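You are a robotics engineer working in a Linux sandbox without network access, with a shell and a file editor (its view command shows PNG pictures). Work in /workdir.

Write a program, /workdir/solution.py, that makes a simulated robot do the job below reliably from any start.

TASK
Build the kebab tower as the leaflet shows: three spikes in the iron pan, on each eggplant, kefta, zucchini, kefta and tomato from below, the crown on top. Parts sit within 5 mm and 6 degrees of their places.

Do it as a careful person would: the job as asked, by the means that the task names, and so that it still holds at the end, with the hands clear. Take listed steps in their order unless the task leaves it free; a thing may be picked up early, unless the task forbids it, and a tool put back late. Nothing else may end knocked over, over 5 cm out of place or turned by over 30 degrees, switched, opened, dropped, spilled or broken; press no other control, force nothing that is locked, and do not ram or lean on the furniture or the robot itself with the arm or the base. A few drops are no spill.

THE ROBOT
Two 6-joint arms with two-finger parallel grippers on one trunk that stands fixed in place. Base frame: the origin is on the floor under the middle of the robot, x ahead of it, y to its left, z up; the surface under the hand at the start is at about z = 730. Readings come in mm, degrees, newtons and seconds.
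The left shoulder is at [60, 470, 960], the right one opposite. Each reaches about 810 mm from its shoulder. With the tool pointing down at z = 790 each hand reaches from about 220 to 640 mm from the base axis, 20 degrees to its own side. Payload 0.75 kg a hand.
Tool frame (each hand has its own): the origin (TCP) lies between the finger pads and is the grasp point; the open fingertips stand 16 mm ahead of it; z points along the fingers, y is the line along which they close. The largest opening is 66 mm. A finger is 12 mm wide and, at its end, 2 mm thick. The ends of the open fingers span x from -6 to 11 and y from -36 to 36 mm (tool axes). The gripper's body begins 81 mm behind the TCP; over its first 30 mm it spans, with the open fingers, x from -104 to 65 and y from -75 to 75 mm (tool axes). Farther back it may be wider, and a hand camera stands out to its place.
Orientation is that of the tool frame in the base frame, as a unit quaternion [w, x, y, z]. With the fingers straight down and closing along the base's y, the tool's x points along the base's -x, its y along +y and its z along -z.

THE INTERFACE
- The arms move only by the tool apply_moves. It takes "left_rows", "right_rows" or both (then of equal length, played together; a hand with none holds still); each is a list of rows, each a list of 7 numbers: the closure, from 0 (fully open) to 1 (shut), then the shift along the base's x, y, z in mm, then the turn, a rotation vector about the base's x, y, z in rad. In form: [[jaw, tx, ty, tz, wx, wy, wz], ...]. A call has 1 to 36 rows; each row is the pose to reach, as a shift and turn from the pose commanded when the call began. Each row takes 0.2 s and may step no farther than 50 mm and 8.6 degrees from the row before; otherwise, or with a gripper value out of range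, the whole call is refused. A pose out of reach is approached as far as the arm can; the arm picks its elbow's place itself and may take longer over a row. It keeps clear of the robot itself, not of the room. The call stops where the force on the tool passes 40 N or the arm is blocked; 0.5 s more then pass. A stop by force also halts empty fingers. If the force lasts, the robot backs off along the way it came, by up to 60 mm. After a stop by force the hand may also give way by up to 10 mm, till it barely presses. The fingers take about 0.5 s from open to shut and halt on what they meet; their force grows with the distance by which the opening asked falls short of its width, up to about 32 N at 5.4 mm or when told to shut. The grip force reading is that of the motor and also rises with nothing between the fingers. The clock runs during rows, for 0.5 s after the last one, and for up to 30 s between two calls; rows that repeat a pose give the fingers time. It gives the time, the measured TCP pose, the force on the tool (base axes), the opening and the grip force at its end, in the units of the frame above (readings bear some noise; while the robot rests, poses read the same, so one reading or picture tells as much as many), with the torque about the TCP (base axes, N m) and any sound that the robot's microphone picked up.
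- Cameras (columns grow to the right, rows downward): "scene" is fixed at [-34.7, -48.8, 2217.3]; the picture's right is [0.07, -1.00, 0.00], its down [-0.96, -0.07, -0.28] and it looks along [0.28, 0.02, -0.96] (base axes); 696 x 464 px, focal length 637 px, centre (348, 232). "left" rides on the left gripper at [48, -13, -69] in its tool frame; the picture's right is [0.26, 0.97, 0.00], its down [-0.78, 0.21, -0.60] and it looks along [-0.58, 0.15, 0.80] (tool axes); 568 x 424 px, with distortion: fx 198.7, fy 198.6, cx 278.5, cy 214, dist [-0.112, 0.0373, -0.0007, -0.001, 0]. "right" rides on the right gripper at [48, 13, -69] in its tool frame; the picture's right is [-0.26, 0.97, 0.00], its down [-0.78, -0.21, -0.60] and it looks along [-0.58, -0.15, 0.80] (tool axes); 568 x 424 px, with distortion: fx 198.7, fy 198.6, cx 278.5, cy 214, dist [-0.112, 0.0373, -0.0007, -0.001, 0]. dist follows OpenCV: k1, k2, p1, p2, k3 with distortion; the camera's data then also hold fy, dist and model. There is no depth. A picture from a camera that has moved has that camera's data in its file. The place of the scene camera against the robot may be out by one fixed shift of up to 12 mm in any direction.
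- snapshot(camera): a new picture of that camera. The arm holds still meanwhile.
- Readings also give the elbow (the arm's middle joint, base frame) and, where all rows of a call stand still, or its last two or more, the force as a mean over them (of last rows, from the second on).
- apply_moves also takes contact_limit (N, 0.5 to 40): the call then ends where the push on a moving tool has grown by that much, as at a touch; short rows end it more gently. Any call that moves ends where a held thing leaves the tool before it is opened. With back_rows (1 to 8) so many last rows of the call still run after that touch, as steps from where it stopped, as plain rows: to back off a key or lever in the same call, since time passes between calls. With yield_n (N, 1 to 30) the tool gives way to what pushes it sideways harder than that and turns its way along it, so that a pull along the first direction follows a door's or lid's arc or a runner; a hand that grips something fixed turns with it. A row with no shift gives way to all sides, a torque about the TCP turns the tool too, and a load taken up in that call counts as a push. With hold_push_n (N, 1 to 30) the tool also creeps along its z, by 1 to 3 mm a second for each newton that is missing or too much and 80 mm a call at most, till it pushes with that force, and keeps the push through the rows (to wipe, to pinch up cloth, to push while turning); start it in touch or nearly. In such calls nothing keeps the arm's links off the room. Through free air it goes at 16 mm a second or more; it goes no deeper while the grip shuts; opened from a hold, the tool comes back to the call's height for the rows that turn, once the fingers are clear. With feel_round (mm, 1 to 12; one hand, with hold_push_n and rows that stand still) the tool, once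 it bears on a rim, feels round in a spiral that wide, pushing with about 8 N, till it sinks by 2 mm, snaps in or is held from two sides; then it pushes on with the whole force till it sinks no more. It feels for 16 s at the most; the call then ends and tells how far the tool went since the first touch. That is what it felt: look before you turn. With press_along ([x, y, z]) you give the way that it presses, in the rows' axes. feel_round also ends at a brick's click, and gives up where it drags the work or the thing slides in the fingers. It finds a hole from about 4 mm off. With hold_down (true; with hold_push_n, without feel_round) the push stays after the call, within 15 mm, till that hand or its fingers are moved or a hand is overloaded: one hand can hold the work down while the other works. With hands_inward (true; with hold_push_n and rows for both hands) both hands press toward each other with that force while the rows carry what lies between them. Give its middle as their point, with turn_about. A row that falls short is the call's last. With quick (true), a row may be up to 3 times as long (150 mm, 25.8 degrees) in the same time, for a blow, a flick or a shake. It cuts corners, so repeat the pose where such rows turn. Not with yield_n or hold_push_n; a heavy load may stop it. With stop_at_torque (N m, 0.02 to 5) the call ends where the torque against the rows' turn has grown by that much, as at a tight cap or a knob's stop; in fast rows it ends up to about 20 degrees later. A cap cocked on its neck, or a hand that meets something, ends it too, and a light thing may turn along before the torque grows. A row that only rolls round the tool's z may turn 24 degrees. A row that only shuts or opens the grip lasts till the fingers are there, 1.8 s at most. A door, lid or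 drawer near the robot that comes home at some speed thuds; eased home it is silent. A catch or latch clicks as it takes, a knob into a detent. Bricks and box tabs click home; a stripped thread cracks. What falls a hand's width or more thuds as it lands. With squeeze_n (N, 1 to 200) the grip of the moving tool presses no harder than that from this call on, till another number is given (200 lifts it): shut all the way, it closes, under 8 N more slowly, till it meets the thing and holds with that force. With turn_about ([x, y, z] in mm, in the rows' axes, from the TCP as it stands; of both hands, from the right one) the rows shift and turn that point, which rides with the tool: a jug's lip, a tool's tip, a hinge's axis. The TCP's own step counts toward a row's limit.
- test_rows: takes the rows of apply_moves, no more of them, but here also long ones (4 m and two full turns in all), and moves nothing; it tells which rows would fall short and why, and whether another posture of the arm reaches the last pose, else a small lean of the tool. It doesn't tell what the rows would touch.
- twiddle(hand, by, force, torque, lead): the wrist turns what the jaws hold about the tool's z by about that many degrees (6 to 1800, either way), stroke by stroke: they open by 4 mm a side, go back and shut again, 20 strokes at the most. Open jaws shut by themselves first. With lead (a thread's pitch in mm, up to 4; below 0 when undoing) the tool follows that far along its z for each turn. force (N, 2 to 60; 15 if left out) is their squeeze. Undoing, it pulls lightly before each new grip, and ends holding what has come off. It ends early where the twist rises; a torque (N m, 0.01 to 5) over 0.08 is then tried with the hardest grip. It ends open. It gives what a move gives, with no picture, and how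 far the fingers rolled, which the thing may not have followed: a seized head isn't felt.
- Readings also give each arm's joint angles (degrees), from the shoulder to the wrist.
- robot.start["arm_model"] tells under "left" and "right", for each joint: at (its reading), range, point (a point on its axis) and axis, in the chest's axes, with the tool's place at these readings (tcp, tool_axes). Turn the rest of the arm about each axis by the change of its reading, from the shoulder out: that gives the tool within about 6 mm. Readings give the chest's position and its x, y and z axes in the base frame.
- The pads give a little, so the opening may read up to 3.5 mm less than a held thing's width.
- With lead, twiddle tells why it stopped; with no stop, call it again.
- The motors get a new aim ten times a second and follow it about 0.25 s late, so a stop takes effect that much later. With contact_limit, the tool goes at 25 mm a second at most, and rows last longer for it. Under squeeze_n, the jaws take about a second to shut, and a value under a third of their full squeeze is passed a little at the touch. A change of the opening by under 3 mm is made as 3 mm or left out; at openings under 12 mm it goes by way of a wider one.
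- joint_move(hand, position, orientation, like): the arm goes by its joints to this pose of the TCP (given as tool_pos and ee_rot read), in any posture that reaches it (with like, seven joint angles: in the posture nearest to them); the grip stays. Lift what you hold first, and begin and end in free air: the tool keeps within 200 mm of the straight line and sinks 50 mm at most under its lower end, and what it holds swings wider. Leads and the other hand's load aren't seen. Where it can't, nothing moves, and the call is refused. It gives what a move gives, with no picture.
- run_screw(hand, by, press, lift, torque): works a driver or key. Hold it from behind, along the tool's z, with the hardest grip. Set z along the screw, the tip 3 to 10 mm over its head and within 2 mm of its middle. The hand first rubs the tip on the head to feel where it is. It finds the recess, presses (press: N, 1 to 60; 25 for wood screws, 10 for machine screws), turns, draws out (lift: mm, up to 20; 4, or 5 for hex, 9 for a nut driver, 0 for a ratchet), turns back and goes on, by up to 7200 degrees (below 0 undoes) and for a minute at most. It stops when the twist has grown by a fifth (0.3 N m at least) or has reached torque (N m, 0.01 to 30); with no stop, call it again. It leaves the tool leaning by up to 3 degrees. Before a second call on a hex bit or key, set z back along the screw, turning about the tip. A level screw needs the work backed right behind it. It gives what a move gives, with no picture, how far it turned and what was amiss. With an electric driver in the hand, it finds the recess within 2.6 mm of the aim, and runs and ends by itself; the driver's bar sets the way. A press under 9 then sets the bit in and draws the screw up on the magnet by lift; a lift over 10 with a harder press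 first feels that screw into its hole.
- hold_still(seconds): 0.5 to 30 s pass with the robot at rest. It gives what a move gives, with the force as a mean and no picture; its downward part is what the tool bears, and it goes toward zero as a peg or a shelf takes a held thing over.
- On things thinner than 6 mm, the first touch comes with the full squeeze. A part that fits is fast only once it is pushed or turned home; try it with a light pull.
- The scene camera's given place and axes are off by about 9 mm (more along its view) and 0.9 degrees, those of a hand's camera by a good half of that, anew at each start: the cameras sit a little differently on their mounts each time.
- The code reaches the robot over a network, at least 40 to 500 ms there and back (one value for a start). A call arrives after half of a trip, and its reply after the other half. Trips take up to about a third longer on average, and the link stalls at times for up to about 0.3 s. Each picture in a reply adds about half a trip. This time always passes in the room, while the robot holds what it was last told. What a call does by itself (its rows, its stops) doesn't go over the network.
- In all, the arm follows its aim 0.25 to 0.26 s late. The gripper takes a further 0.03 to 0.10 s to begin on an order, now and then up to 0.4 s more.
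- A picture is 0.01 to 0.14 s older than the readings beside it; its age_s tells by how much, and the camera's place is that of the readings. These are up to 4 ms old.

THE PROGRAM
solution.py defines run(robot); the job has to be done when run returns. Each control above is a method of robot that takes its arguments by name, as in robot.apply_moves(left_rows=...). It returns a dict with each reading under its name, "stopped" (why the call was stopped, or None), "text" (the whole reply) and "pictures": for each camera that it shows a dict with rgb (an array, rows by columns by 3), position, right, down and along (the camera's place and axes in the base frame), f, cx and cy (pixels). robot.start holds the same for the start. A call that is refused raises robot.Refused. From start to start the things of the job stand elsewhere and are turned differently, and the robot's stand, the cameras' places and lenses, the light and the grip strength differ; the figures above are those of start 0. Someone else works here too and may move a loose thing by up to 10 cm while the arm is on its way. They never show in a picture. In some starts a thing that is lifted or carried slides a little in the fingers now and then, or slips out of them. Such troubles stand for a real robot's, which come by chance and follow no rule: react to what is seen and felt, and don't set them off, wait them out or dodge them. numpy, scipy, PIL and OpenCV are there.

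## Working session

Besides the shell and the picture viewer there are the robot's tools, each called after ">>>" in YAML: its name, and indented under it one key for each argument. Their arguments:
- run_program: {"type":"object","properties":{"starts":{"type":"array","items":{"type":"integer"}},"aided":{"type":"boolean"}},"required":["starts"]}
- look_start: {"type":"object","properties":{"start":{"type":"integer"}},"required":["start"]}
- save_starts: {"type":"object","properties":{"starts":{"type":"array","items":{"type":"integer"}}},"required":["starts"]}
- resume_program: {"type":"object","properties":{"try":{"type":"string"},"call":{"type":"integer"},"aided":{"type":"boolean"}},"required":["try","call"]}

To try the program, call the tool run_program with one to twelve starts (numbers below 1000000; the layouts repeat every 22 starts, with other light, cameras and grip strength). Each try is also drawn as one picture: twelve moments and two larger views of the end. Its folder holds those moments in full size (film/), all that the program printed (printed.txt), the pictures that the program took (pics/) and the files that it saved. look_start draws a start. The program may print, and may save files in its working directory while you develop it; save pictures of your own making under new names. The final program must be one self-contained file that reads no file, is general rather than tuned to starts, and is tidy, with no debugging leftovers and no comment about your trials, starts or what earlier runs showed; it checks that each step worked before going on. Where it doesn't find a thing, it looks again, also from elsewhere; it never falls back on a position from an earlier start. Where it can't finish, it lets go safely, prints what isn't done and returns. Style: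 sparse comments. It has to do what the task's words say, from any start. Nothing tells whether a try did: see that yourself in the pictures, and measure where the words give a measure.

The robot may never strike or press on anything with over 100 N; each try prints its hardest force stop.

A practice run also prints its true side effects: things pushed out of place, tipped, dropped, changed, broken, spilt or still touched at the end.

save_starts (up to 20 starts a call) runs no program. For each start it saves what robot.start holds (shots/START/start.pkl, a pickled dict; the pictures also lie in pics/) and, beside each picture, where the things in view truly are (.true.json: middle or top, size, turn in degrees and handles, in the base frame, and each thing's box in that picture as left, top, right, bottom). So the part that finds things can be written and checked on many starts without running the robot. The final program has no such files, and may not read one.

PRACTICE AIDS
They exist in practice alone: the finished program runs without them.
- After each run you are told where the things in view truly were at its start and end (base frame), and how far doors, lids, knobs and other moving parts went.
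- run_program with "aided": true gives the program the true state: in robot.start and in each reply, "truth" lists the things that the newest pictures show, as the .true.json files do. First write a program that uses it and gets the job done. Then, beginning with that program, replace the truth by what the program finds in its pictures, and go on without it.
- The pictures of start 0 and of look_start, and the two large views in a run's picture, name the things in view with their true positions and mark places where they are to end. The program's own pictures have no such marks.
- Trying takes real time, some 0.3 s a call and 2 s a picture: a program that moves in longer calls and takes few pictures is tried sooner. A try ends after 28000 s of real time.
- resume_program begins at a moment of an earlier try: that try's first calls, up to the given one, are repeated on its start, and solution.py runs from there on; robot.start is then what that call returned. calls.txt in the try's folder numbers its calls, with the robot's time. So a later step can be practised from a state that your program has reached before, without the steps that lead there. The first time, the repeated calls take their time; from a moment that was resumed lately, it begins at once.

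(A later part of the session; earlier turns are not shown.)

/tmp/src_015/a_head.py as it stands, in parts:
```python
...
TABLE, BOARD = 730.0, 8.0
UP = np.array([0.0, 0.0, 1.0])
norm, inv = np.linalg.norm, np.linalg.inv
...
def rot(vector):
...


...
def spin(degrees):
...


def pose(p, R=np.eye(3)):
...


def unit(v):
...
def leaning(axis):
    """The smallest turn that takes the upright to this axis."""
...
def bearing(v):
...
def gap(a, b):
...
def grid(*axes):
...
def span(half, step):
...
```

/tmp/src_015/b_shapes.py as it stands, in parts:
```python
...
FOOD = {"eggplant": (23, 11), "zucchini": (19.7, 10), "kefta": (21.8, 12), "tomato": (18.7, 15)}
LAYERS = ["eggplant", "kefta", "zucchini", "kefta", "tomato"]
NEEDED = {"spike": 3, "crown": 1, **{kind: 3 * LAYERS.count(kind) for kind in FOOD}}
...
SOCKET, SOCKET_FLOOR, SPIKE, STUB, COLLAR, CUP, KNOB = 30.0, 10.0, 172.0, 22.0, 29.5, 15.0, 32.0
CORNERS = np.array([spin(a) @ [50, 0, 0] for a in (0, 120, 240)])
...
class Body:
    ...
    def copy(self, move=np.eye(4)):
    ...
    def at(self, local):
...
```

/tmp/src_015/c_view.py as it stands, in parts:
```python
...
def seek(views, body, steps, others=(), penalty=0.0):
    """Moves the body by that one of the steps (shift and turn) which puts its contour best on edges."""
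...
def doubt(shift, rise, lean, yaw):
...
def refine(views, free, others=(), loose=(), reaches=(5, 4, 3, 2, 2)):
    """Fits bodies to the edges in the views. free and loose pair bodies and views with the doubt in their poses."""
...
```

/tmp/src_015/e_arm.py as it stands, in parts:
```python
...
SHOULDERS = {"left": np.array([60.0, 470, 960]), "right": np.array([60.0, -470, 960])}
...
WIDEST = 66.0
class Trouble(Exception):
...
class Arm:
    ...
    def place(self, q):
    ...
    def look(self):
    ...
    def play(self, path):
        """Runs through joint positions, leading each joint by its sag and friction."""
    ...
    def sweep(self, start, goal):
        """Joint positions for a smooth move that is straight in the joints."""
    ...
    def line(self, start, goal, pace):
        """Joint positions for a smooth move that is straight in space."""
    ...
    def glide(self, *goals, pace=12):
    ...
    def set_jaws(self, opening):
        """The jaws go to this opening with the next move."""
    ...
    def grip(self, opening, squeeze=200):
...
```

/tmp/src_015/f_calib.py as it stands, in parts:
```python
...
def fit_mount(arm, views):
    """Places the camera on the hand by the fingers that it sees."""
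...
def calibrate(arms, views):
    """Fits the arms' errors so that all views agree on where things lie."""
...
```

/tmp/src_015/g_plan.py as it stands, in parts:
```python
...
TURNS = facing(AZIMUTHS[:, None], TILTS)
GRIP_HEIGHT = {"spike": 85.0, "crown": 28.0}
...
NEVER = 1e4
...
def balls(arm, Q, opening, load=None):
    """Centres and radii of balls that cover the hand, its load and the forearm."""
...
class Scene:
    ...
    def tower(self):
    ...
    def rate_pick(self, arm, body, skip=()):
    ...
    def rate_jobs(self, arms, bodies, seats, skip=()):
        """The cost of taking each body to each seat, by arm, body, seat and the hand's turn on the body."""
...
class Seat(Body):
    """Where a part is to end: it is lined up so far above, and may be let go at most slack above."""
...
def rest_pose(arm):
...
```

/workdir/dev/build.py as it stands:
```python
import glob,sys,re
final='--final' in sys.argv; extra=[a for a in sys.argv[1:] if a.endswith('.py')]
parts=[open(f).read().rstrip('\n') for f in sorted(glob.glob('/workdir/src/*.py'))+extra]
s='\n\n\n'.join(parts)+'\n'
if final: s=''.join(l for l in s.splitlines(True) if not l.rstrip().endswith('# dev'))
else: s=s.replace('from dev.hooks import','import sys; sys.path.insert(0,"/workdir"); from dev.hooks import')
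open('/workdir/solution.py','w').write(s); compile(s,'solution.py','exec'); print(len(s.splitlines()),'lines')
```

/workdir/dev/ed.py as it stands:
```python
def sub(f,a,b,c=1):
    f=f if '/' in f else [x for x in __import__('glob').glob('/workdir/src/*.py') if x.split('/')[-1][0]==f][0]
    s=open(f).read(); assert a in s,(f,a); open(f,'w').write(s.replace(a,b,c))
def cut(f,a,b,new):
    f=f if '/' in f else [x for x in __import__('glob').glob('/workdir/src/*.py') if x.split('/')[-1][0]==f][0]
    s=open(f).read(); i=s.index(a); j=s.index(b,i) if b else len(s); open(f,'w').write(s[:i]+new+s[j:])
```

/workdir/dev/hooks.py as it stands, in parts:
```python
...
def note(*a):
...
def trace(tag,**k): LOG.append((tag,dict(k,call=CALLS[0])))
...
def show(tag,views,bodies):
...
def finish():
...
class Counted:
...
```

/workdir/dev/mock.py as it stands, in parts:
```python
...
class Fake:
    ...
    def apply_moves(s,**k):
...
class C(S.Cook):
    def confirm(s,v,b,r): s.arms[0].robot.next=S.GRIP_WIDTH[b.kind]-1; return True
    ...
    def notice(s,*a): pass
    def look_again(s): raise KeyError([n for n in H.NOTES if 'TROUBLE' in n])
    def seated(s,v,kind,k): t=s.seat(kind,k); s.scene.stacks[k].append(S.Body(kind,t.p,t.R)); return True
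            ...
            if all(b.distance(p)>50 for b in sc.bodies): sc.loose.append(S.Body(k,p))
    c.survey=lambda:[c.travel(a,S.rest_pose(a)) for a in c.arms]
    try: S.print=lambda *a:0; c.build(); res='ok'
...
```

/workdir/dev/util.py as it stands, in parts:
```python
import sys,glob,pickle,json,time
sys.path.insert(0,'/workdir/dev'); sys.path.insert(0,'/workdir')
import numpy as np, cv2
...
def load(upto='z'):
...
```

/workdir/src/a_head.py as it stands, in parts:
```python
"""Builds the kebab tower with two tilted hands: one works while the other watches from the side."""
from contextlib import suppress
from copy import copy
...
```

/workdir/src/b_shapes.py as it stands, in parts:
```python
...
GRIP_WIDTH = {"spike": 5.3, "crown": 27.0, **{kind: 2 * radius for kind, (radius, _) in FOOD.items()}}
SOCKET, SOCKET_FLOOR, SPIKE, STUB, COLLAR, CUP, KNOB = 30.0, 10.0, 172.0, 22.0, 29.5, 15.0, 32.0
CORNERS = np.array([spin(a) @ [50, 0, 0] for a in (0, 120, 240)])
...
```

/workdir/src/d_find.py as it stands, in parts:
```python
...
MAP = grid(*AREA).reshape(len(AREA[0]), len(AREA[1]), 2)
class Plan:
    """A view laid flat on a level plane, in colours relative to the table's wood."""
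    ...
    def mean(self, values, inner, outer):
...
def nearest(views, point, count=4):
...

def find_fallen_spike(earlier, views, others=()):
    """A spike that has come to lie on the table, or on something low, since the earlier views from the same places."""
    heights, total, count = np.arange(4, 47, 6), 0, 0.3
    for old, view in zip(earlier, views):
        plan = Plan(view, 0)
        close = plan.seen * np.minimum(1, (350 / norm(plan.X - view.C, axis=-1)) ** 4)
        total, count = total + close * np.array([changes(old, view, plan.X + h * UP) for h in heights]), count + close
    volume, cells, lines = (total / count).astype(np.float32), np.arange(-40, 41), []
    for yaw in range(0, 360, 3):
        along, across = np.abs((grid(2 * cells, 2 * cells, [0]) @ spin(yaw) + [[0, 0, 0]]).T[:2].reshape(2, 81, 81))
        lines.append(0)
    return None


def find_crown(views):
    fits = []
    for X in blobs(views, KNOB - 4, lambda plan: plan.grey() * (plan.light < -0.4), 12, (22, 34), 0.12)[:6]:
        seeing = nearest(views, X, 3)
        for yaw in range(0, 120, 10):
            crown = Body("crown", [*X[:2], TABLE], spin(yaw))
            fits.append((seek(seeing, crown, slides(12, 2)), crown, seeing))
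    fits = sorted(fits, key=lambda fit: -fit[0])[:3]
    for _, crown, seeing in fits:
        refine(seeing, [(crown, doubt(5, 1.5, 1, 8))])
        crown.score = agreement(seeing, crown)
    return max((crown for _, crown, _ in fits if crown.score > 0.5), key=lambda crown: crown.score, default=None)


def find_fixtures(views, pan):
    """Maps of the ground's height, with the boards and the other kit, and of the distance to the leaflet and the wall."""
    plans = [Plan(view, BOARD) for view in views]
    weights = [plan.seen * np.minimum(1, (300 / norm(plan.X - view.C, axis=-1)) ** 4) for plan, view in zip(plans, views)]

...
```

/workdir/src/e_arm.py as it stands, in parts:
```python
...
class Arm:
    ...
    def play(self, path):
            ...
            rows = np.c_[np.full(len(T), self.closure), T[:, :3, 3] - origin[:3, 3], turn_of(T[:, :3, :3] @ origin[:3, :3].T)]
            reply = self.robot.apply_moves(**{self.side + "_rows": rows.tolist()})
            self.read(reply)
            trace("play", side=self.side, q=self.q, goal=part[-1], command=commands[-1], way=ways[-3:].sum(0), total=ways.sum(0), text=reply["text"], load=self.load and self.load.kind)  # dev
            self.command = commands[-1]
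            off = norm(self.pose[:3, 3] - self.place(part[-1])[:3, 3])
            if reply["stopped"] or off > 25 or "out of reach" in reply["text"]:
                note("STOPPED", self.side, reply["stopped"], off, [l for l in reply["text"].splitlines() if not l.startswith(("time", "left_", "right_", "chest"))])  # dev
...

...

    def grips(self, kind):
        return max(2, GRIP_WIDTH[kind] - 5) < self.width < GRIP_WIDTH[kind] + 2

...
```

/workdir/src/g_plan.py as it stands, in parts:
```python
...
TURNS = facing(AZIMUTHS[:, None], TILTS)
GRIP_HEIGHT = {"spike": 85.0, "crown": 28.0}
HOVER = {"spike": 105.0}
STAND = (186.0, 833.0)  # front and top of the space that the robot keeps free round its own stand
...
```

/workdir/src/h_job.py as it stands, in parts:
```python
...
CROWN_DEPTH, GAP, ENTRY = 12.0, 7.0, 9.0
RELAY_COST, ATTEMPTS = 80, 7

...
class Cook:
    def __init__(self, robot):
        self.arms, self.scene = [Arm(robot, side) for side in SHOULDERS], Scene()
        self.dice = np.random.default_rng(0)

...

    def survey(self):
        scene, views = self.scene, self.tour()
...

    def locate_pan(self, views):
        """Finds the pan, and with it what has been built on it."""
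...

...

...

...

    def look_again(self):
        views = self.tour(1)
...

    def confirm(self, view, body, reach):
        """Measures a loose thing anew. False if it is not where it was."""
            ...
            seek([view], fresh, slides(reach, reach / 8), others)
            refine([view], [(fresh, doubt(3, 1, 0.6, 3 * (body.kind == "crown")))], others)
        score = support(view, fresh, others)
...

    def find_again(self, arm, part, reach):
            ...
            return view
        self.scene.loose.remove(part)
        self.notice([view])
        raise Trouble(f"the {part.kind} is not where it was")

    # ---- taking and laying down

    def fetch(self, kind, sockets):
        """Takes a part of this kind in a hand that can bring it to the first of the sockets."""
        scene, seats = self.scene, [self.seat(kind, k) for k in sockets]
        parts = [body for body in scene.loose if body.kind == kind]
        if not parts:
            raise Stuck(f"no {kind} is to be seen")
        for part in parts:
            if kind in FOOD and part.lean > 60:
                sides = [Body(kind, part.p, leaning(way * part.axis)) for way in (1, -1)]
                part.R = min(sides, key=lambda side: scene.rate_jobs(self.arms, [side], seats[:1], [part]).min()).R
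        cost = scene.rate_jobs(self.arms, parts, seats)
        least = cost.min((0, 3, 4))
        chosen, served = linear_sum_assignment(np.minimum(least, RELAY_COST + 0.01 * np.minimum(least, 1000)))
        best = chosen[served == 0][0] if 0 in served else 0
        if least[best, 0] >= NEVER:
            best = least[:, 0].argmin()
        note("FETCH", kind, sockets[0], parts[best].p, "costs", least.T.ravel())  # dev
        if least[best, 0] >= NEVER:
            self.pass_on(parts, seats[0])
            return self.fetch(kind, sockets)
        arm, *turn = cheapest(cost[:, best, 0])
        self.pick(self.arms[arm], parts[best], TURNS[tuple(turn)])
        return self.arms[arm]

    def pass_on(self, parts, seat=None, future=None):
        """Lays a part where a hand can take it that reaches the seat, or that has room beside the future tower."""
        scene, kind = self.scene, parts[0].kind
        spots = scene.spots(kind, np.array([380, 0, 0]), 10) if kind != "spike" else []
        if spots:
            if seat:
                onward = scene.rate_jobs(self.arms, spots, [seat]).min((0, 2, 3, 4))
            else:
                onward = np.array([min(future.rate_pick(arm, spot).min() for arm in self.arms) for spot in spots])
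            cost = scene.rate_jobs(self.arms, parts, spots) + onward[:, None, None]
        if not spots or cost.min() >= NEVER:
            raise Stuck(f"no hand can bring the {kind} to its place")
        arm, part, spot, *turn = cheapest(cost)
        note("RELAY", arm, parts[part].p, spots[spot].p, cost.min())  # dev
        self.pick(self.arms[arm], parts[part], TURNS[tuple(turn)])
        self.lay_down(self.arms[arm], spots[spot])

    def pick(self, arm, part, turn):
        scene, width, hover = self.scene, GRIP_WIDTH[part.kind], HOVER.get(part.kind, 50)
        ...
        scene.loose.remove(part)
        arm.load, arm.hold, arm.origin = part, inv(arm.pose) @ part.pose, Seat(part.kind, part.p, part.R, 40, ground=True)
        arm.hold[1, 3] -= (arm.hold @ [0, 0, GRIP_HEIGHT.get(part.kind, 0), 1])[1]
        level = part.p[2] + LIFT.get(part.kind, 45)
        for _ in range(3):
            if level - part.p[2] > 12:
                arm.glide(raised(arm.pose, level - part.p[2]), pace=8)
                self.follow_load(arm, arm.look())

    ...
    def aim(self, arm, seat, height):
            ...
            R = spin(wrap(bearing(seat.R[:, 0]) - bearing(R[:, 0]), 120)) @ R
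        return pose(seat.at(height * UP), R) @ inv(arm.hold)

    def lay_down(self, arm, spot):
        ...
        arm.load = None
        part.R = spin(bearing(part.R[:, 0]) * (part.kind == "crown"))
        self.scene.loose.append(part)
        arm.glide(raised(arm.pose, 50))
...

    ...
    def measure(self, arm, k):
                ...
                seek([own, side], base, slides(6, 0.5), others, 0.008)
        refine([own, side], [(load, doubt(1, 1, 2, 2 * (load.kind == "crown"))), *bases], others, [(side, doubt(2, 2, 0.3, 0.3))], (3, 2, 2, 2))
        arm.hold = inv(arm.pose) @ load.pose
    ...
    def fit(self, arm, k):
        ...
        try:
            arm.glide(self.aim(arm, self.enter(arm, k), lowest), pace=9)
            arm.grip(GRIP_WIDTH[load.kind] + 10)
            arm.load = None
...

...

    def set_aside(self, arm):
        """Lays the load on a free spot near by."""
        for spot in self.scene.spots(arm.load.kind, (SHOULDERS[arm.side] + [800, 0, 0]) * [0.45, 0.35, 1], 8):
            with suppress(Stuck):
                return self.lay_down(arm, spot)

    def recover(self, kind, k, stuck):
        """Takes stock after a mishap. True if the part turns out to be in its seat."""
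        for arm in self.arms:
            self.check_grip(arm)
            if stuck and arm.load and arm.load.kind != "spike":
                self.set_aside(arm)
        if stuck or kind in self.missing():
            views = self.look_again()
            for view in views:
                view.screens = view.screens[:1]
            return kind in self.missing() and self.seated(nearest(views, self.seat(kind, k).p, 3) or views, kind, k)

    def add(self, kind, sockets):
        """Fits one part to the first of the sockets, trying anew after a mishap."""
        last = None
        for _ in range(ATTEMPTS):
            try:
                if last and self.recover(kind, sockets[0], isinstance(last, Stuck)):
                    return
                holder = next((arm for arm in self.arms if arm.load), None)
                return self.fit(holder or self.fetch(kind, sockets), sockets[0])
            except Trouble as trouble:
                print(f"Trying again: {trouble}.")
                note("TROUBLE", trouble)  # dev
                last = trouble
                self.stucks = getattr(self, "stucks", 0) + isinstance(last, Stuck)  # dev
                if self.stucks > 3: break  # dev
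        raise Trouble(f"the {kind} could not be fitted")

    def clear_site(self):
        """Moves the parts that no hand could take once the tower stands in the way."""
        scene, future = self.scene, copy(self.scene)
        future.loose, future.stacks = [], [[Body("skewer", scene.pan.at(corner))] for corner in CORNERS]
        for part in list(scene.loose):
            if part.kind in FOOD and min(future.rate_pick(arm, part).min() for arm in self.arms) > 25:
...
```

```bash
cd /workdir && cat > /tmp/e5.py <<'EOF'
import sys; sys.path.insert(0,'/workdir/dev')
from ed import *
cut('d','def find_fallen_spike','def find_crown','''def find_fallen_spike(earlier, views, others=()):
    """A spike that has come to lie on the table, or on something low, since the earlier views from the same places."""
    heights, total, count = np.arange(4, 47, 6), 0, 0.3
    for old, view in zip(earlier, views):
        plan = Plan(view, 0)
        close = plan.seen * np.minimum(1, (350 / norm(plan.X - view.C, axis=-1)) ** 4)
        total, count = total + close * np.array([changes(old, view, plan.X + h * UP) for h in heights]), count + close
    volume, cells, lines = (total / count).astype(np.float32), np.arange(-43, 44), []
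    for yaw in range(0, 180, 2):
        along, across = np.abs(grid(2 * cells, 2 * cells, [0]) @ spin(yaw)).T[:2].reshape(2, len(cells), -1)
        rod, flanks = (along < 80) & (across < 2), (along < 80) & (np.abs(across - 14) < 2)
        score = cv2.filter2D(volume.max(0), -1, rod / rod.sum() - 0.7 * flanks / flanks.sum())
        lines.append((score.max(), np.array(np.unravel_index(score.argmax(), score.shape)), spin(yaw)[:, 0]))
    _, cell, way = max(lines, key=lambda line: line[0])

    def strength(ends):
        return ndimage.map_coordinates(volume, np.c_[np.linspace(*ends, len(cells)), cell + np.outer(cells, way[:2])].T, order=1).sum()

    ends = np.interp(max(grid(*[np.arange(0, len(heights) - 0.9, 0.5)] * 2), key=strength), range(len(heights)), heights)
    middle, way = np.r_[MAP[tuple(cell)], TABLE + ends.mean()], unit(SPIKE * way + (ends[1] - ends[0]) * UP)
    seeing, fits = nearest(views, middle, 4), []
    for axis in (way, -way):
        spike = Body("spike", middle - SPIKE / 2 * axis, leaning(axis))
        steps = grid(span(21, 1.5), span(3, 1.5), span(3, 1.5)) @ [axis, np.cross(UP, axis), UP]
        seek(seeing, spike, np.c_[steps, 0 * steps], others)
        spike.score = settle(seeing, spike, doubt(4, 3, 3, 3), others, (3, 2, 2))
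        fits.append(spike)
    note("fallen", max(l[0] for l in lines), middle, way, np.array([f.score for f in fits]))  # dev
    return max((spike for spike in fits if spike.score > 0.5), key=lambda spike: spike.score, default=None)


''')
sub('h','''refine([own, side], [(load, doubt(1, 1, 2, 2 * (load.kind == "crown"))), *bases]''','''freedom = doubt(0.3, 0.3, 1.5, 0) if load.kind == "spike" else doubt(1, 1, 2, 2 * (load.kind == "crown"))
        refine([own, side], [(load, freedom), *bases]''')
sub('h','''refine([view], [(fresh, doubt(3, 1, 0.6, 3 * (body.kind == "crown")))], others)''','''refine([view], [(fresh, doubt(3, 1, 0.6, 3))], others)''')
sub('h','''            arm.glide(self.aim(arm, self.enter(arm, k), lowest), pace=9)
''','''            goal, start = self.aim(arm, self.enter(arm, k), lowest), arm.pose
            arm.glide(goal, pace=9)
            note("  lowered", start[2, 3] - goal[2, 3], "short", arm.pose[2, 3] - goal[2, 3])  # dev
            if arm.pose[2, 3] - goal[2, 3] > max(5, (start[2, 3] - goal[2, 3]) / 2):
                raise Trouble(f"the {load.kind} does not go down")
''')
cut('h','    def fetch(self','    def pick(self','''    def fetch(self, kind, sockets):
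        """Takes a part of this kind in a hand that can bring it to the first of the sockets."""
        scene, seats = self.scene, [self.seat(kind, k) for k in sockets]
        parts = [body for body in scene.loose if body.kind == kind]
        if not parts:
            raise Stuck(f"no {kind} is to be seen")
        for part in parts:
            if kind in FOOD and part.lean > 60:
                sides = [Body(kind, part.p, leaning(way * part.axis)) for way in (1, -1)]
                part.R = min(sides, key=lambda side: scene.rate_jobs(self.arms, [side], seats[:1], [part]).min()).R
        for bearable in (AWKWARD, NEVER, NEVER):
            cost = scene.rate_jobs(self.arms, parts, seats)
            least = cost.min((0, 3, 4))
            chosen, served = linear_sum_assignment(np.minimum(least, RELAY_COST + 0.01 * np.minimum(least, 1000)))
            best = chosen[served == 0][0] if 0 in served else 0
            if least[best, 0] >= NEVER:
                best = least[:, 0].argmin()
            note("FETCH", kind, sockets[0], parts[best].p, "costs", least.T.ravel())  # dev
            if least[best, 0] >= NEVER:
                self.pass_on(parts, seats[0])
            elif least[best, 0] < bearable or not self.pass_on([parts[best]], seats[0], limit=0.75 * least[best, 0]):
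                arm, *turn = cheapest(cost[:, best, 0])
                self.pick(self.arms[arm], parts[best], TURNS[tuple(turn)])
                return self.arms[arm]
        raise Stuck(f"no hand can bring the {kind} to its place")

    def pass_on(self, parts, seat=None, future=None, limit=NEVER):
        """Lays a part where a hand can take it that reaches the seat, or that has room beside the future tower."""
        scene, kind = self.scene, parts[0].kind
        spots = scene.spots(kind, np.array([380, 0, 0]), 10) if kind != "spike" else []
        if not spots:
            return False
        if seat:
            onward = scene.rate_jobs(self.arms, spots, [seat]).min((0, 2, 3, 4))[:, None, None]
        else:
            onward = np.array([min(future.rate_pick(arm, spot).min() for arm in self.arms) for spot in spots])[:, None, None]
        cost = scene.rate_jobs(self.arms, parts, spots)
        cost = np.where(np.maximum(cost, onward) < limit, cost + onward, NEVER)
        if cost.min() >= NEVER:
            return False
        arm, part, spot, *turn = cheapest(cost)
        note("RELAY", arm, parts[part].p, spots[spot].p, cost.min())  # dev
        self.pick(self.arms[arm], parts[part], TURNS[tuple(turn)])
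        self.lay_down(self.arms[arm], spots[spot])
        return True

''')
sub('h','RELAY_COST, ATTEMPTS = 80, 7','AWKWARD, RELAY_COST, ATTEMPTS = 42, 80, 8')
sub('h','''        arm.hold[1, 3] -= (arm.hold @ [0, 0, GRIP_HEIGHT.get(part.kind, 0), 1])[1]
''','''        held = GRIP_HEIGHT.get(part.kind, 0) * UP
        centre = (arm.hold[:3] @ [*held, 1]) * [1, 0, 1]
        R = rot(np.cross(arm.hold[:3, 2], unit(arm.hold[:3, 2] * [1, part.kind != "spike", 1]))) @ arm.hold[:3, :3]
        arm.hold = pose(centre - R @ held, R)
''')
sub('h','''        arm.load, arm.hold, arm.origin = part, inv(arm.pose) @ part.pose, Seat(part.kind, part.p, part.R, 40, ground=True)
        held = GRIP_HEIGHT.get(part.kind, 0) * UP
        centre = (arm.hold[:3] @ [*held, 1]) * [1, 0, 1]
        R = rot(np.cross(arm.hold[:3, 2], unit(arm.hold[:3, 2] * [1, part.kind != "spike", 1]))) @ arm.hold[:3, :3]
        arm.hold = pose(centre - R @ held, R)
''','''        arm.take(part)
''')
sub('e','''    def grips(self, kind):''','''    def take(self, part):
        """Notes how a part sits in the hand: the jaws centre it, and they line a rod up."""
        T, held = inv(self.pose) @ part.pose, GRIP_HEIGHT.get(part.kind, 0) * UP
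        R = rot(np.cross(T[:3, 2], unit(T[:3, 2] * [1, part.kind != "spike", 1]))) @ T[:3, :3]
        self.load, self.hold, self.origin = part, pose(T[:3] @ [*held, 1] * [1, 0, 1] - R @ held, R), part.pose

    def grips(self, kind):''')
sub('g','GRIP_HEIGHT = {"spike": 85.0, "crown": 28.0}\n','')
sub('b','SOCKET, SOCKET_FLOOR','GRIP_HEIGHT = {"spike": 85.0, "crown": 28.0}\nSOCKET, SOCKET_FLOOR')
sub('e','''            reply = self.robot.apply_moves(**{self.side + "_rows": rows.tolist()})
''','''            try:
                reply = self.robot.apply_moves(**{self.side + "_rows": rows.tolist()})
            except self.robot.Refused as refusal:
                self.synced = False
                raise Trouble(f"the {self.side} arm refused a move") from refusal
''')
sub('h','return pose(seat.at(height * UP), R) @ inv(arm.hold)','return pose(seat.p + height * (UP if seat.ground else seat.axis), R) @ inv(arm.hold)')
sub('h','''        part.R = spin(bearing(part.R[:, 0]) * (part.kind == "crown"))
''','''        part.R = spin(bearing(part.R[:, 0])) if part.kind == "crown" else spot.R
''')
sub('h','''        self.scene.loose.remove(part)
        self.notice([view])
        raise Trouble(f"the {part.kind} is not where it was")
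''','''        self.scene.loose.remove(part)
        if part.kind in FOOD:
            self.notice([view])
        raise Trouble(f"the {part.kind} is not where it was")
''')
cut('h','    def survey(self','    def locate_pan','''    def survey(self, spread):
        scene, views = self.scene, self.tour(spread)
        for arm in self.arms:
            fit_mount(arm, [view for view in views if view.arm is arm])
        calibrate(self.arms, views)
        self.locate_pan(views)
        scene.ground, scene.wall = find_fixtures(views, scene.pan)
        self.notice(views)
        self.first_views = views
        trace("scene", ground=scene.ground, wall=scene.wall, arms=[(a.offsets, a.tool, a.mount) for a in self.arms])  # dev
        show("survey", views, scene.bodies)  # dev

''')
cut('h','    def look_again(self','    def confirm(self','''    def look_for_fallen_spike(self):
        views = []
        for arm in self.arms:
            arm.set_jaws(WIDEST)
            for earlier in self.first_views:
                if earlier.arm is arm:
                    self.travel(arm, arm.place(earlier.q))
                    views.append(arm.look())
            self.travel(arm, rest_pose(arm))
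        spike = find_fallen_spike(self.first_views, views, self.scene.bodies)
        show("fallen", views, [spike] if spike else [])  # dev
        self.scene.loose += filter(None, [spike])

''')
cut('h','    def set_aside(self',None,'''    def set_aside(self, arm):
        """Lays the load on a free spot near by, or else where it came from."""
        kind, centre = arm.load.kind, (SHOULDERS[arm.side] + [800, 0, 0]) * [0.45, 0.35, 1]
        spots = self.scene.spots(kind, centre, 8) if kind != "spike" else []
        for spot in spots + [Seat(kind, arm.origin[:3, 3], arm.origin[:3, :3], 40, ground=True)]:
            with suppress(Stuck):
                return self.lay_down(arm, spot)

    def recover(self, kind, k, stuck):
        """Takes stock after a mishap. True if the part turns out to be in its seat."""
        for arm in self.arms:
            self.check_grip(arm)
            if arm.load and arm.load.kind != "spike" and (stuck or arm.load.kind != kind):
                self.set_aside(arm)
        if stuck or kind in self.missing():
            lost, views = kind in self.missing(), self.tour(1)
            self.scene.loose = []
            self.locate_pan(views)
            fitted = lost and self.seated(nearest(views, self.seat(kind, k).p, 3), kind, k)
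            self.notice(views)
            show("survey", views, self.scene.bodies)  # dev
            if "spike" in self.missing() and not any(arm.load for arm in self.arms):
                self.look_for_fallen_spike()
            return fitted

    def add(self, kind, sockets):
        """Fits one part to the first of the sockets, trying anew after a mishap."""
        last = None
        for _ in range(ATTEMPTS):
            try:
                if last and self.recover(kind, sockets[0], isinstance(last, Stuck)):
                    return
                holder = next((arm for arm in self.arms if arm.load and arm.load.kind == kind), None)
                return self.fit(holder or self.fetch(kind, sockets), sockets[0])
            except Trouble as trouble:
                print(f"Trying again, since {trouble}.")
                note("TROUBLE", trouble)  # dev
                last = trouble
                self.stucks = getattr(self, "stucks", 0) + isinstance(last, Stuck)  # dev
                if self.stucks > 6: break  # dev
        raise Trouble(f"the {kind} could not be fitted")

    def prepare(self):
        """Gets to know the table, with further looks where something is not found."""
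        for spread in (0, 1, 1):
            with suppress(Trouble):
                self.notice(self.tour(spread)) if self.first_views else self.survey(spread)
                if not self.missing():
                    break
        if not self.first_views:
            raise Trouble("the table with the pan could not be made out")

    def clear_site(self):
        """Moves the parts that no hand could take once the tower stands in the way."""
        scene, future = self.scene, copy(self.scene)
        future.loose, future.stacks = [], [[Body("skewer", scene.pan.at(corner))] for corner in CORNERS]
        for _ in range(ATTEMPTS):
            with suppress(Trouble):
                self.empty_hands()
                for part in [part for part in scene.loose if part.kind in FOOD]:
                    if min(future.rate_pick(arm, part).min() for arm in self.arms) > 25:
                        self.pass_on([part], future=future)
                return

    def empty_hands(self):
        for arm in self.arms:
            self.check_grip(arm)
            if arm.load:
                self.set_aside(arm)

    def build(self):
        self.prepare()
        self.clear_site()
        order = list(np.argsort(-norm(self.scene.pan.at(CORNERS) - SHOULDERS["right"], axis=1)))
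        for kind in ["spike", *LAYERS]:
            for done in range(3):
                self.add(kind, order[done:])
        self.add("crown", [3])

    def withdraw(self):
        for _ in range(3):
            with suppress(Trouble):
                self.empty_hands()
                return self.rest()


def run(robot):
    from dev.hooks import Counted; robot = Counted(robot)  # dev
    cook = Cook(robot)
    try:
        cook.build()
        print("The tower is built.")
    except Trouble as trouble:
        left = Counter(NEEDED) - Counter(part.kind for part in cook.scene.tower)
        print(f"Not done: {trouble}. Still to be fitted:", ", ".join(f"{count} {kind}" for kind, count in left.items()))
    finally:
        cook.withdraw()
        finish()  # dev
''')
sub('h','self.dice = np.random.default_rng(0)','self.first_views, self.dice = [], np.random.default_rng(0)')
sub('a','from contextlib import','from collections import Counter\nfrom contextlib import')
EOF
python3 /tmp/e5.py; sed -i 's/c.survey=lambda:/c.prepare=lambda:/; s/def look_again(s)/def recover(s,*a)/' dev/mock.py; (python3 dev/mock.py 16 > /tmp/o1.txt 2>&1 &) ; python3 dev/mock.py 17; sleep 10; cat /tmp/o1.txt
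```

```text
17 ok relays 2 rows 2794 t 48 [0, 0, 0, 89, 29, 29, 78, 17, 17, 0, 66, 17, 17, 38, 16, 16, 15, 15, 0, 15, 0]
```

```bash
cd /workdir && cat /tmp/o1.txt; cat > /tmp/e6.py <<'EOF'
import sys; sys.path.insert(0,'/workdir/dev')
from ed import *
cut('h','    def recover(self','def run(robot)','''    def recover(self, kind, k, stuck):
        """Takes stock after a mishap. True if the part turns out to be in its seat."""
        for arm in self.arms:
            self.check_grip(arm)
            if arm.load and arm.load.kind != "spike" and (stuck or arm.load.kind != kind):
                self.set_aside(arm)
        if stuck or self.missing():
            views, empty = self.tour(1), not any(arm.load for arm in self.arms)
            self.locate_pan(views)
            self.scene.loose = []
            fitted = empty and self.seated(nearest(views, self.seat(kind, k).p, 3), kind, k)
            self.notice(views)
            show("survey", views, self.scene.bodies)  # dev
            if empty and "spike" in self.missing():
                self.look_for_fallen_spike()
            return fitted

    def clear_site(self):
        """Moves the parts that no hand could take once the tower stands in the way."""
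        scene, future = self.scene, copy(self.scene)
        future.loose, future.stacks = [], [[Body("skewer", scene.pan.at(corner))] for corner in CORNERS]
        for part in [part for part in scene.loose if part.kind in FOOD]:
            if min(future.rate_pick(arm, part).min() for arm in self.arms) > 25:
                self.pass_on([part], future=future)

    def add(self, kind, sockets):
        """Fits one part to the first of the sockets, trying anew after a mishap."""
        last = None
        for attempt in range(ATTEMPTS):
            try:
                if last and self.recover(kind, sockets[0], isinstance(last, Stuck)):
                    return
                holder = next((arm for arm in self.arms if arm.load), None)
                if holder and holder.load.kind != kind:
                    raise Stuck(f"there is no place to lay the {holder.load.kind} down")
                if not holder and (last or not self.scene.tower) and attempt < ATTEMPTS / 2:
                    self.clear_site()
                return self.fit(holder or self.fetch(kind, sockets), sockets[0])
            except Trouble as trouble:
                print(f"Trying again, since {trouble}.")
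                note("TROUBLE", trouble)  # dev
                last = trouble
                self.stucks = getattr(self, "stucks", 0) + isinstance(last, Stuck)  # dev
                if self.stucks > 6: break  # dev
        raise last

    def prepare(self):
        """Gets to know the table, with further looks where something is not found."""
        for spread in (0, 1, 1):
            with suppress(Trouble):
                self.notice(self.tour(spread)) if self.first_views else self.survey(spread)
                if not self.missing():
                    break
        if not self.first_views:
            raise Trouble("the table with the pan could not be made out")

    def build(self):
        self.prepare()
        order = list(np.argsort(-norm(self.scene.pan.at(CORNERS) - SHOULDERS["right"], axis=1)))
        for kind in ["spike", *LAYERS]:
            for done in range(3):
                self.add(kind, order[done:])
        self.add("crown", [3])

    def withdraw(self):
        """Lays down what the hands hold and takes them away from the work."""
        for _ in range(3):
            with suppress(Trouble):
                for arm in self.arms:
                    self.check_grip(arm)
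                    if arm.load:
                        self.set_aside(arm)
                return self.rest()


''')
EOF
python3 /tmp/e6.py; cat > dev/x4.py <<'EOF'
# fault injection: drop the load part-way through a carry
DROPS = {}
_drive = Cook.drive
def drive(self, arm, goal):
    kind = arm.load and arm.load.kind
    if not hasattr(self, "rng"):
        self.rng, self.carries = np.random.default_rng(int(arm.robot.start["pictures"]["scene"]["rgb"].sum())), Counter()
    if kind and gap(goal[:3, 3], self.scene.pan.p) < 110:
        self.carries[kind] += 1
        if self.carries[kind] in DROPS.get(kind, ()):
            other = self.other(arm)
            route = self.scene.route(arm, goal, balls(other, other.q, other.width, other.load))
            path = np.vstack([arm.sweep(a, b) for a, b in zip(route, route[1:]) if norm(a - b) > 1e-4])
            arm.play(path[:self.rng.integers(1, len(path))])
            note("INJECT drop", kind, arm.load.p)
            arm.grip(arm.width + 9)
            raise Trouble("the held thing left the tool")
    return _drive(self, arm, goal)
Cook.drive = drive
EOF
cat > dev/x5.py <<'EOF'
DROPS.update(spike=(1, 3, 5))
LAYERS_DONE = 0
def build(self):
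    self.prepare()
    order = list(np.argsort(-norm(self.scene.pan.at(CORNERS) - SHOULDERS["right"], axis=1)))
    for done in range(3):
        self.add("spike", order[done:])
Cook.build = build
EOF
python3 dev/build.py dev/x4.py dev/x5.py
```

```text
16 ok relays 0 rows 2656 t 60 [0, 0, 0, 29, 29, 29, 17, 17, 17, 17, 17, 17, 16, 16, 16, 15, 15, 15, 0]
1645 lines
```

>>> run_program:
  starts: [1,2,3,4]

```text
start 1: the program ran to its end; ended at 1391 s after 578 calls; force stops 0; side effects: none; picture: runs/016_start1/film.png
truly, at the start (base frame, mm): iron drip pan middle [479.0, 25.0, 745.0], turned -89.0 degrees; steel spike middle [543.0, -139.0, 820.0], turned -99.0 degrees; steel spike middle [535.0, -193.0, 820.0], turned -99.0 degrees; steel spike middle [527.0, -248.0, 820.0], turned -99.0 degrees; eggplant round middle [273.0, 401.0, 741.0], turned -132.0 degrees; eggplant round middle [366.0, 238.0, 749.0], turned 97.0 degrees; eggplant round middle [536.0, 263.0, 749.0], turned 41.0 degrees; kefta patty middle [429.0, -313.0, 750.0], turned -3.0 degrees; kefta patty middle [364.0, -460.0, 742.0], turned -84.0 degrees; kefta patty middle [711.0, -238.0, 742.0], turned 138.0 degrees; zucchini round middle [682.0, 311.0, 740.0], turned -46.0 degrees; zucchini round middle [270.0, 238.0, 740.0], turned -172.0 degrees; zucchini round middle [323.0, 87.0, 740.0], turned 173.0 degrees; kefta patty middle [293.0, 2.0, 742.0], turned 11.0 degrees; kefta patty middle [322.0, -67.0, 742.0], turned -77.0 degrees; kefta patty middle [465.0, -440.0, 742.0], turned -145.0 degrees
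truly, at the end (base frame, mm): iron drip pan middle [479.0, 25.0, 745.0], turned -89.0 degrees; steel spike middle [535.0, 101.0, 755.0], turned -41.0 degrees; steel spike middle [529.0, 26.0, 826.0], turned -33.0 degrees; steel spike middle [453.0, 68.0, 826.0], turned -87.0 degrees; eggplant round middle [273.0, 401.0, 741.0], turned -132.0 degrees; eggplant round middle [366.0, 238.0, 749.0], turned 97.0 degrees; eggplant round middle [536.0, 263.0, 749.0], turned 41.0 degrees; kefta patty middle [429.0, -313.0, 750.0], turned -3.0 degrees; kefta patty middle [364.0, -460.0, 742.0], turned -84.0 degrees; kefta patty middle [711.0, -238.0, 742.0], turned 138.0 degrees; zucchini round middle [682.0, 311.0, 740.0], turned -46.0 degrees; zucchini round middle [270.0, 238.0, 740.0], turned -172.0 degrees; zucchini round middle [323.0, 87.0, 740.0], turned 173.0 degrees; kefta patty middle [293.0, 2.0, 742.0], turned 11.0 degrees; kefta patty middle [322.0, -67.0, 742.0], turned -77.0 degrees; kefta patty middle [465.0, -440.0, 742.0], turned -145.0 degrees
Trying again, since the held thing left the tool.
Trying again, since the held thing left the tool.
Trying again, since no hand can bring the spike to its place.
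Trying again, since no hand can bring the spike to its place.
Trying again, since no hand can bring the spike to its place.
Trying again, since no hand can bring the spike to its place.
Trying again, since the spike is not where it was.
Trying again, since the spike is not where it was.
Trying again, since the spike is not where it was.
Trying again, since no hand can bring the spike to its place.
Not done: no hand can bring the spike to its place. Still to be fitted: 1 spike, 1 crown, 3 eggplant, 3 zucchini, 6 kefta, 3 tomato

start 2: the program ran to its end; ended at 986 s after 410 calls; force stops 0; side effects: kt spike0 is still touched; picture: runs/016_start2/film.png
truly, at the start (base frame, mm): iron drip pan middle [480.0, 10.0, 745.0], turned -90.0 degrees; steel spike middle [567.0, -148.0, 820.0], turned -98.0 degrees; steel spike middle [560.0, -202.0, 820.0], turned -98.0 degrees; eggplant round middle [420.0, 223.0, 749.0], turned -175.0 degrees; eggplant round middle [326.0, 174.0, 741.0], turned 4.0 degrees; eggplant round middle [330.0, -21.0, 741.0], turned 43.0 degrees; kefta patty middle [327.0, 71.0, 742.0], turned 97.0 degrees; kefta patty middle [297.0, -273.0, 748.0], turned 151.0 degrees; kefta patty middle [396.0, -384.0, 746.0], turned -4.0 degrees; zucchini round middle [635.0, 98.0, 740.0], turned -109.0 degrees; zucchini round middle [497.0, 269.0, 748.0], turned 28.0 degrees; zucchini round middle [473.0, 440.0, 740.0], turned 77.0 degrees; kefta patty middle [267.0, -184.0, 742.0], turned 81.0 degrees; kefta patty middle [481.0, -370.0, 747.0], turned -95.0 degrees; kefta patty middle [484.0, -271.0, 747.0], turned 155.0 degrees; small tomato middle [287.0, 429.0, 745.0], turned 158.0 degrees
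truly, at the end (base frame, mm): iron drip pan middle [480.0, 10.0, 745.0], turned -90.0 degrees; steel spike middle [333.0, 376.0, 967.0], turned -55.0 degrees; steel spike middle [530.0, 10.0, 826.0], turned -38.0 degrees; steel spike middle [552.0, -259.0, 820.0], turned -97.0 degrees; eggplant round middle [420.0, 223.0, 749.0], turned -175.0 degrees; eggplant round middle [326.0, 174.0, 741.0], turned 4.0 degrees; eggplant round middle [330.0, -21.0, 741.0], turned 43.0 degrees; kefta patty middle [327.0, 71.0, 742.0], turned 97.0 degrees; kefta patty middle [297.0, -273.0, 748.0], turned 151.0 degrees; kefta patty middle [396.0, -384.0, 746.0], turned -4.0 degrees; zucchini round middle [629.0, 104.0, 740.0], turned -110.0 degrees; zucchini round middle [497.0, 269.0, 748.0], turned 28.0 degrees; zucchini round middle [473.0, 440.0, 740.0], turned 77.0 degrees; kefta patty middle [267.0, -184.0, 742.0], turned 81.0 degrees; kefta patty middle [481.0, -370.0, 747.0], turned -95.0 degrees; kefta patty middle [487.0, -266.0, 746.0], turned 149.0 degrees
Trying again, since the held thing left the tool.
Trying again, since the place for the spike is not to be made out.
Trying again, since the held thing left the tool.
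Trying again, since the spike is not to be made out in the hand.
Trying again, since the held thing left the tool.
Trying again, since the spike is not where it was.
Trying again, since the spike is not to be made out in the hand.
Trying again, since the spike is not to be made out in the hand.
Trying again, since the spike is not to be made out in the hand.
Trying again, since the spike is not to be made out in the hand.
Trying again, since the spike is not to be made out in the hand.
Not done: the spike is not to be made out in the hand. Still to be fitted: 2 spike, 1 crown, 3 eggplant, 3 zucchini, 6 kefta, 3 tomato

start 3: the program ran to its end; ended at 1431 s after 630 calls; force stops 0; side effects: none; picture: runs/016_start3/film.png
truly, at the start (base frame, mm): iron drip pan middle [553.0, 5.0, 745.0], turned -94.0 degrees; steel spike middle [587.0, -142.0, 820.0], turned -79.0 degrees; steel spike middle [598.0, -196.0, 820.0], turned -79.0 degrees; steel spike middle [608.0, -250.0, 820.0], turned -79.0 degrees; eggplant round middle [358.0, 58.0, 741.0], turned 112.0 degrees; eggplant round middle [506.0, 318.0, 749.0], turned 161.0 degrees; eggplant round middle [317.0, 312.0, 741.0], turned 75.0 degrees; kefta patty middle [340.0, -28.0, 742.0], turned 96.0 degrees; kefta patty middle [416.0, -452.0, 742.0], turned 141.0 degrees; kefta patty middle [347.0, -257.0, 748.0], turned -52.0 degrees; zucchini round middle [666.0, 147.0, 740.0], turned -180.0 degrees; zucchini round middle [614.0, 434.0, 740.0], turned -17.0 degrees; zucchini round middle [459.0, 151.0, 748.0], turned -57.0 degrees; kefta patty middle [479.0, -324.0, 750.0], turned -4.0 degrees; kefta patty middle [347.0, -103.0, 742.0], turned -144.0 degrees; kefta patty middle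 [544.0, -418.0, 742.0], turned 121.0 degrees
truly, at the end (base frame, mm): iron drip pan middle [553.0, 5.0, 745.0], turned -94.0 degrees; steel spike middle [530.0, 49.0, 826.0], turned -171.0 degrees; steel spike middle [639.0, 112.0, 754.0], turned 144.0 degrees; steel spike middle [602.0, 1.0, 826.0], turned -103.0 degrees; eggplant round middle [358.0, 58.0, 741.0], turned 112.0 degrees; eggplant round middle [506.0, 318.0, 749.0], turned 161.0 degrees; eggplant round middle [317.0, 312.0, 741.0], turned 75.0 degrees; kefta patty middle [340.0, -28.0, 742.0], turned 96.0 degrees; kefta patty middle [416.0, -452.0, 742.0], turned 141.0 degrees; kefta patty middle [347.0, -257.0, 748.0], turned -52.0 degrees; zucchini round middle [673.0, 154.0, 740.0], turned -179.0 degrees; zucchini round middle [614.0, 434.0, 740.0], turned -17.0 degrees; zucchini round middle [459.0, 151.0, 748.0], turned -57.0 degrees; kefta patty middle [479.0, -324.0, 750.0], turned -4.0 degrees; kefta patty middle [347.0, -103.0, 742.0], turned -144.0 degrees; kefta patty middle [544.0, -418.0, 742.0], turned 121.0 degrees
Trying again, since the held thing left the tool.
Trying again, since the held thing left the tool.
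Trying again, since no spike is to be seen.
Trying again, since the held thing left the tool.
Trying again, since the spike is not where it was.
Trying again, since no hand can bring the spike to its place.
Trying again, since no hand can bring the spike to its place.
Trying again, since the spike is not where it was.
Trying again, since no spike is to be seen.
Trying again, since the spike is not where it was.
Not done: the spike is not where it was. Still to be fitted: 1 spike, 1 crown, 3 eggplant, 3 zucchini, 6 kefta, 3 tomato

start 4: the program ran to its end; ended at 1721 s after 704 calls; force stops 0; side effects: none; picture: runs/016_start4/film.png
truly, at the start (base frame, mm): iron drip pan middle [505.0, 15.0, 745.0], turned -98.0 degrees; steel spike middle [548.0, -148.0, 820.0], turned -90.0 degrees; steel spike middle [548.0, -203.0, 820.0], turned -90.0 degrees; steel spike middle [549.0, -258.0, 820.0], turned -90.0 degrees; eggplant round middle [397.0, 289.0, 749.0], turned 2.0 degrees; eggplant round middle [438.0, 190.0, 749.0], turned 33.0 degrees; eggplant round middle [292.0, 129.0, 744.0], turned 121.0 degrees; kefta patty middle [276.0, -300.0, 742.0], turned 61.0 degrees; kefta patty middle [664.0, -299.0, 742.0], turned 104.0 degrees; kefta patty middle [531.0, -358.0, 742.0], turned 84.0 degrees; zucchini round middle [443.0, 397.0, 745.0], turned 173.0 degrees; zucchini round middle [338.0, 431.0, 740.0], turned -56.0 degrees; zucchini round middle [276.0, 250.0, 740.0], turned 84.0 degrees; kefta patty middle [342.0, 44.0, 742.0], turned 130.0 degrees; kefta patty middle [326.0, -50.0, 742.0], turned -94.0 degrees; kefta patty middle [637.0, -186.0, 742.0], turned -11.0 degrees
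truly, at the end (base frame, mm): iron drip pan middle [505.0, 15.0, 745.0], turned -98.0 degrees; steel spike middle [601.0, -12.0, 738.0], turned -21.0 degrees; steel spike middle [555.0, 8.0, 826.0], turned -36.0 degrees; steel spike middle [486.0, 61.0, 826.0], turned 65.0 degrees; eggplant round middle [397.0, 289.0, 749.0], turned 2.0 degrees; eggplant round middle [438.0, 190.0, 749.0], turned 33.0 degrees; eggplant round middle [292.0, 129.0, 744.0], turned 121.0 degrees; kefta patty middle [276.0, -300.0, 742.0], turned 61.0 degrees; kefta patty middle [664.0, -299.0, 742.0], turned 104.0 degrees; kefta patty middle [531.0, -358.0, 742.0], turned 84.0 degrees; zucchini round middle [443.0, 397.0, 745.0], turned 173.0 degrees; zucchini round middle [338.0, 431.0, 740.0], turned -56.0 degrees; zucchini round middle [276.0, 250.0, 740.0], turned 84.0 degrees; kefta patty middle [342.0, 44.0, 742.0], turned 130.0 degrees; kefta patty middle [326.0, -50.0, 742.0], turned -94.0 degrees; kefta patty middle [637.0, -186.0, 742.0], turned -11.0 degrees
Trying again, since the held thing left the tool.
Trying again, since the spike is not where it was.
Trying again, since the held thing left the tool.
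Trying again, since the spike is not where it was.
Trying again, since no spike is to be seen.
Trying again, since no spike is to be seen.
Trying again, since no spike is to be seen.
Trying again, since no spike is to be seen.
Trying again, since the spike is not where it was.
Trying again, since no spike is to be seen.
Trying again, since no spike is to be seen.
Not done: no spike is to be seen. Still to be fitted: 1 spike, 1 crown, 3 eggplant, 3 zucchini, 6 kefta, 3 tomato
```

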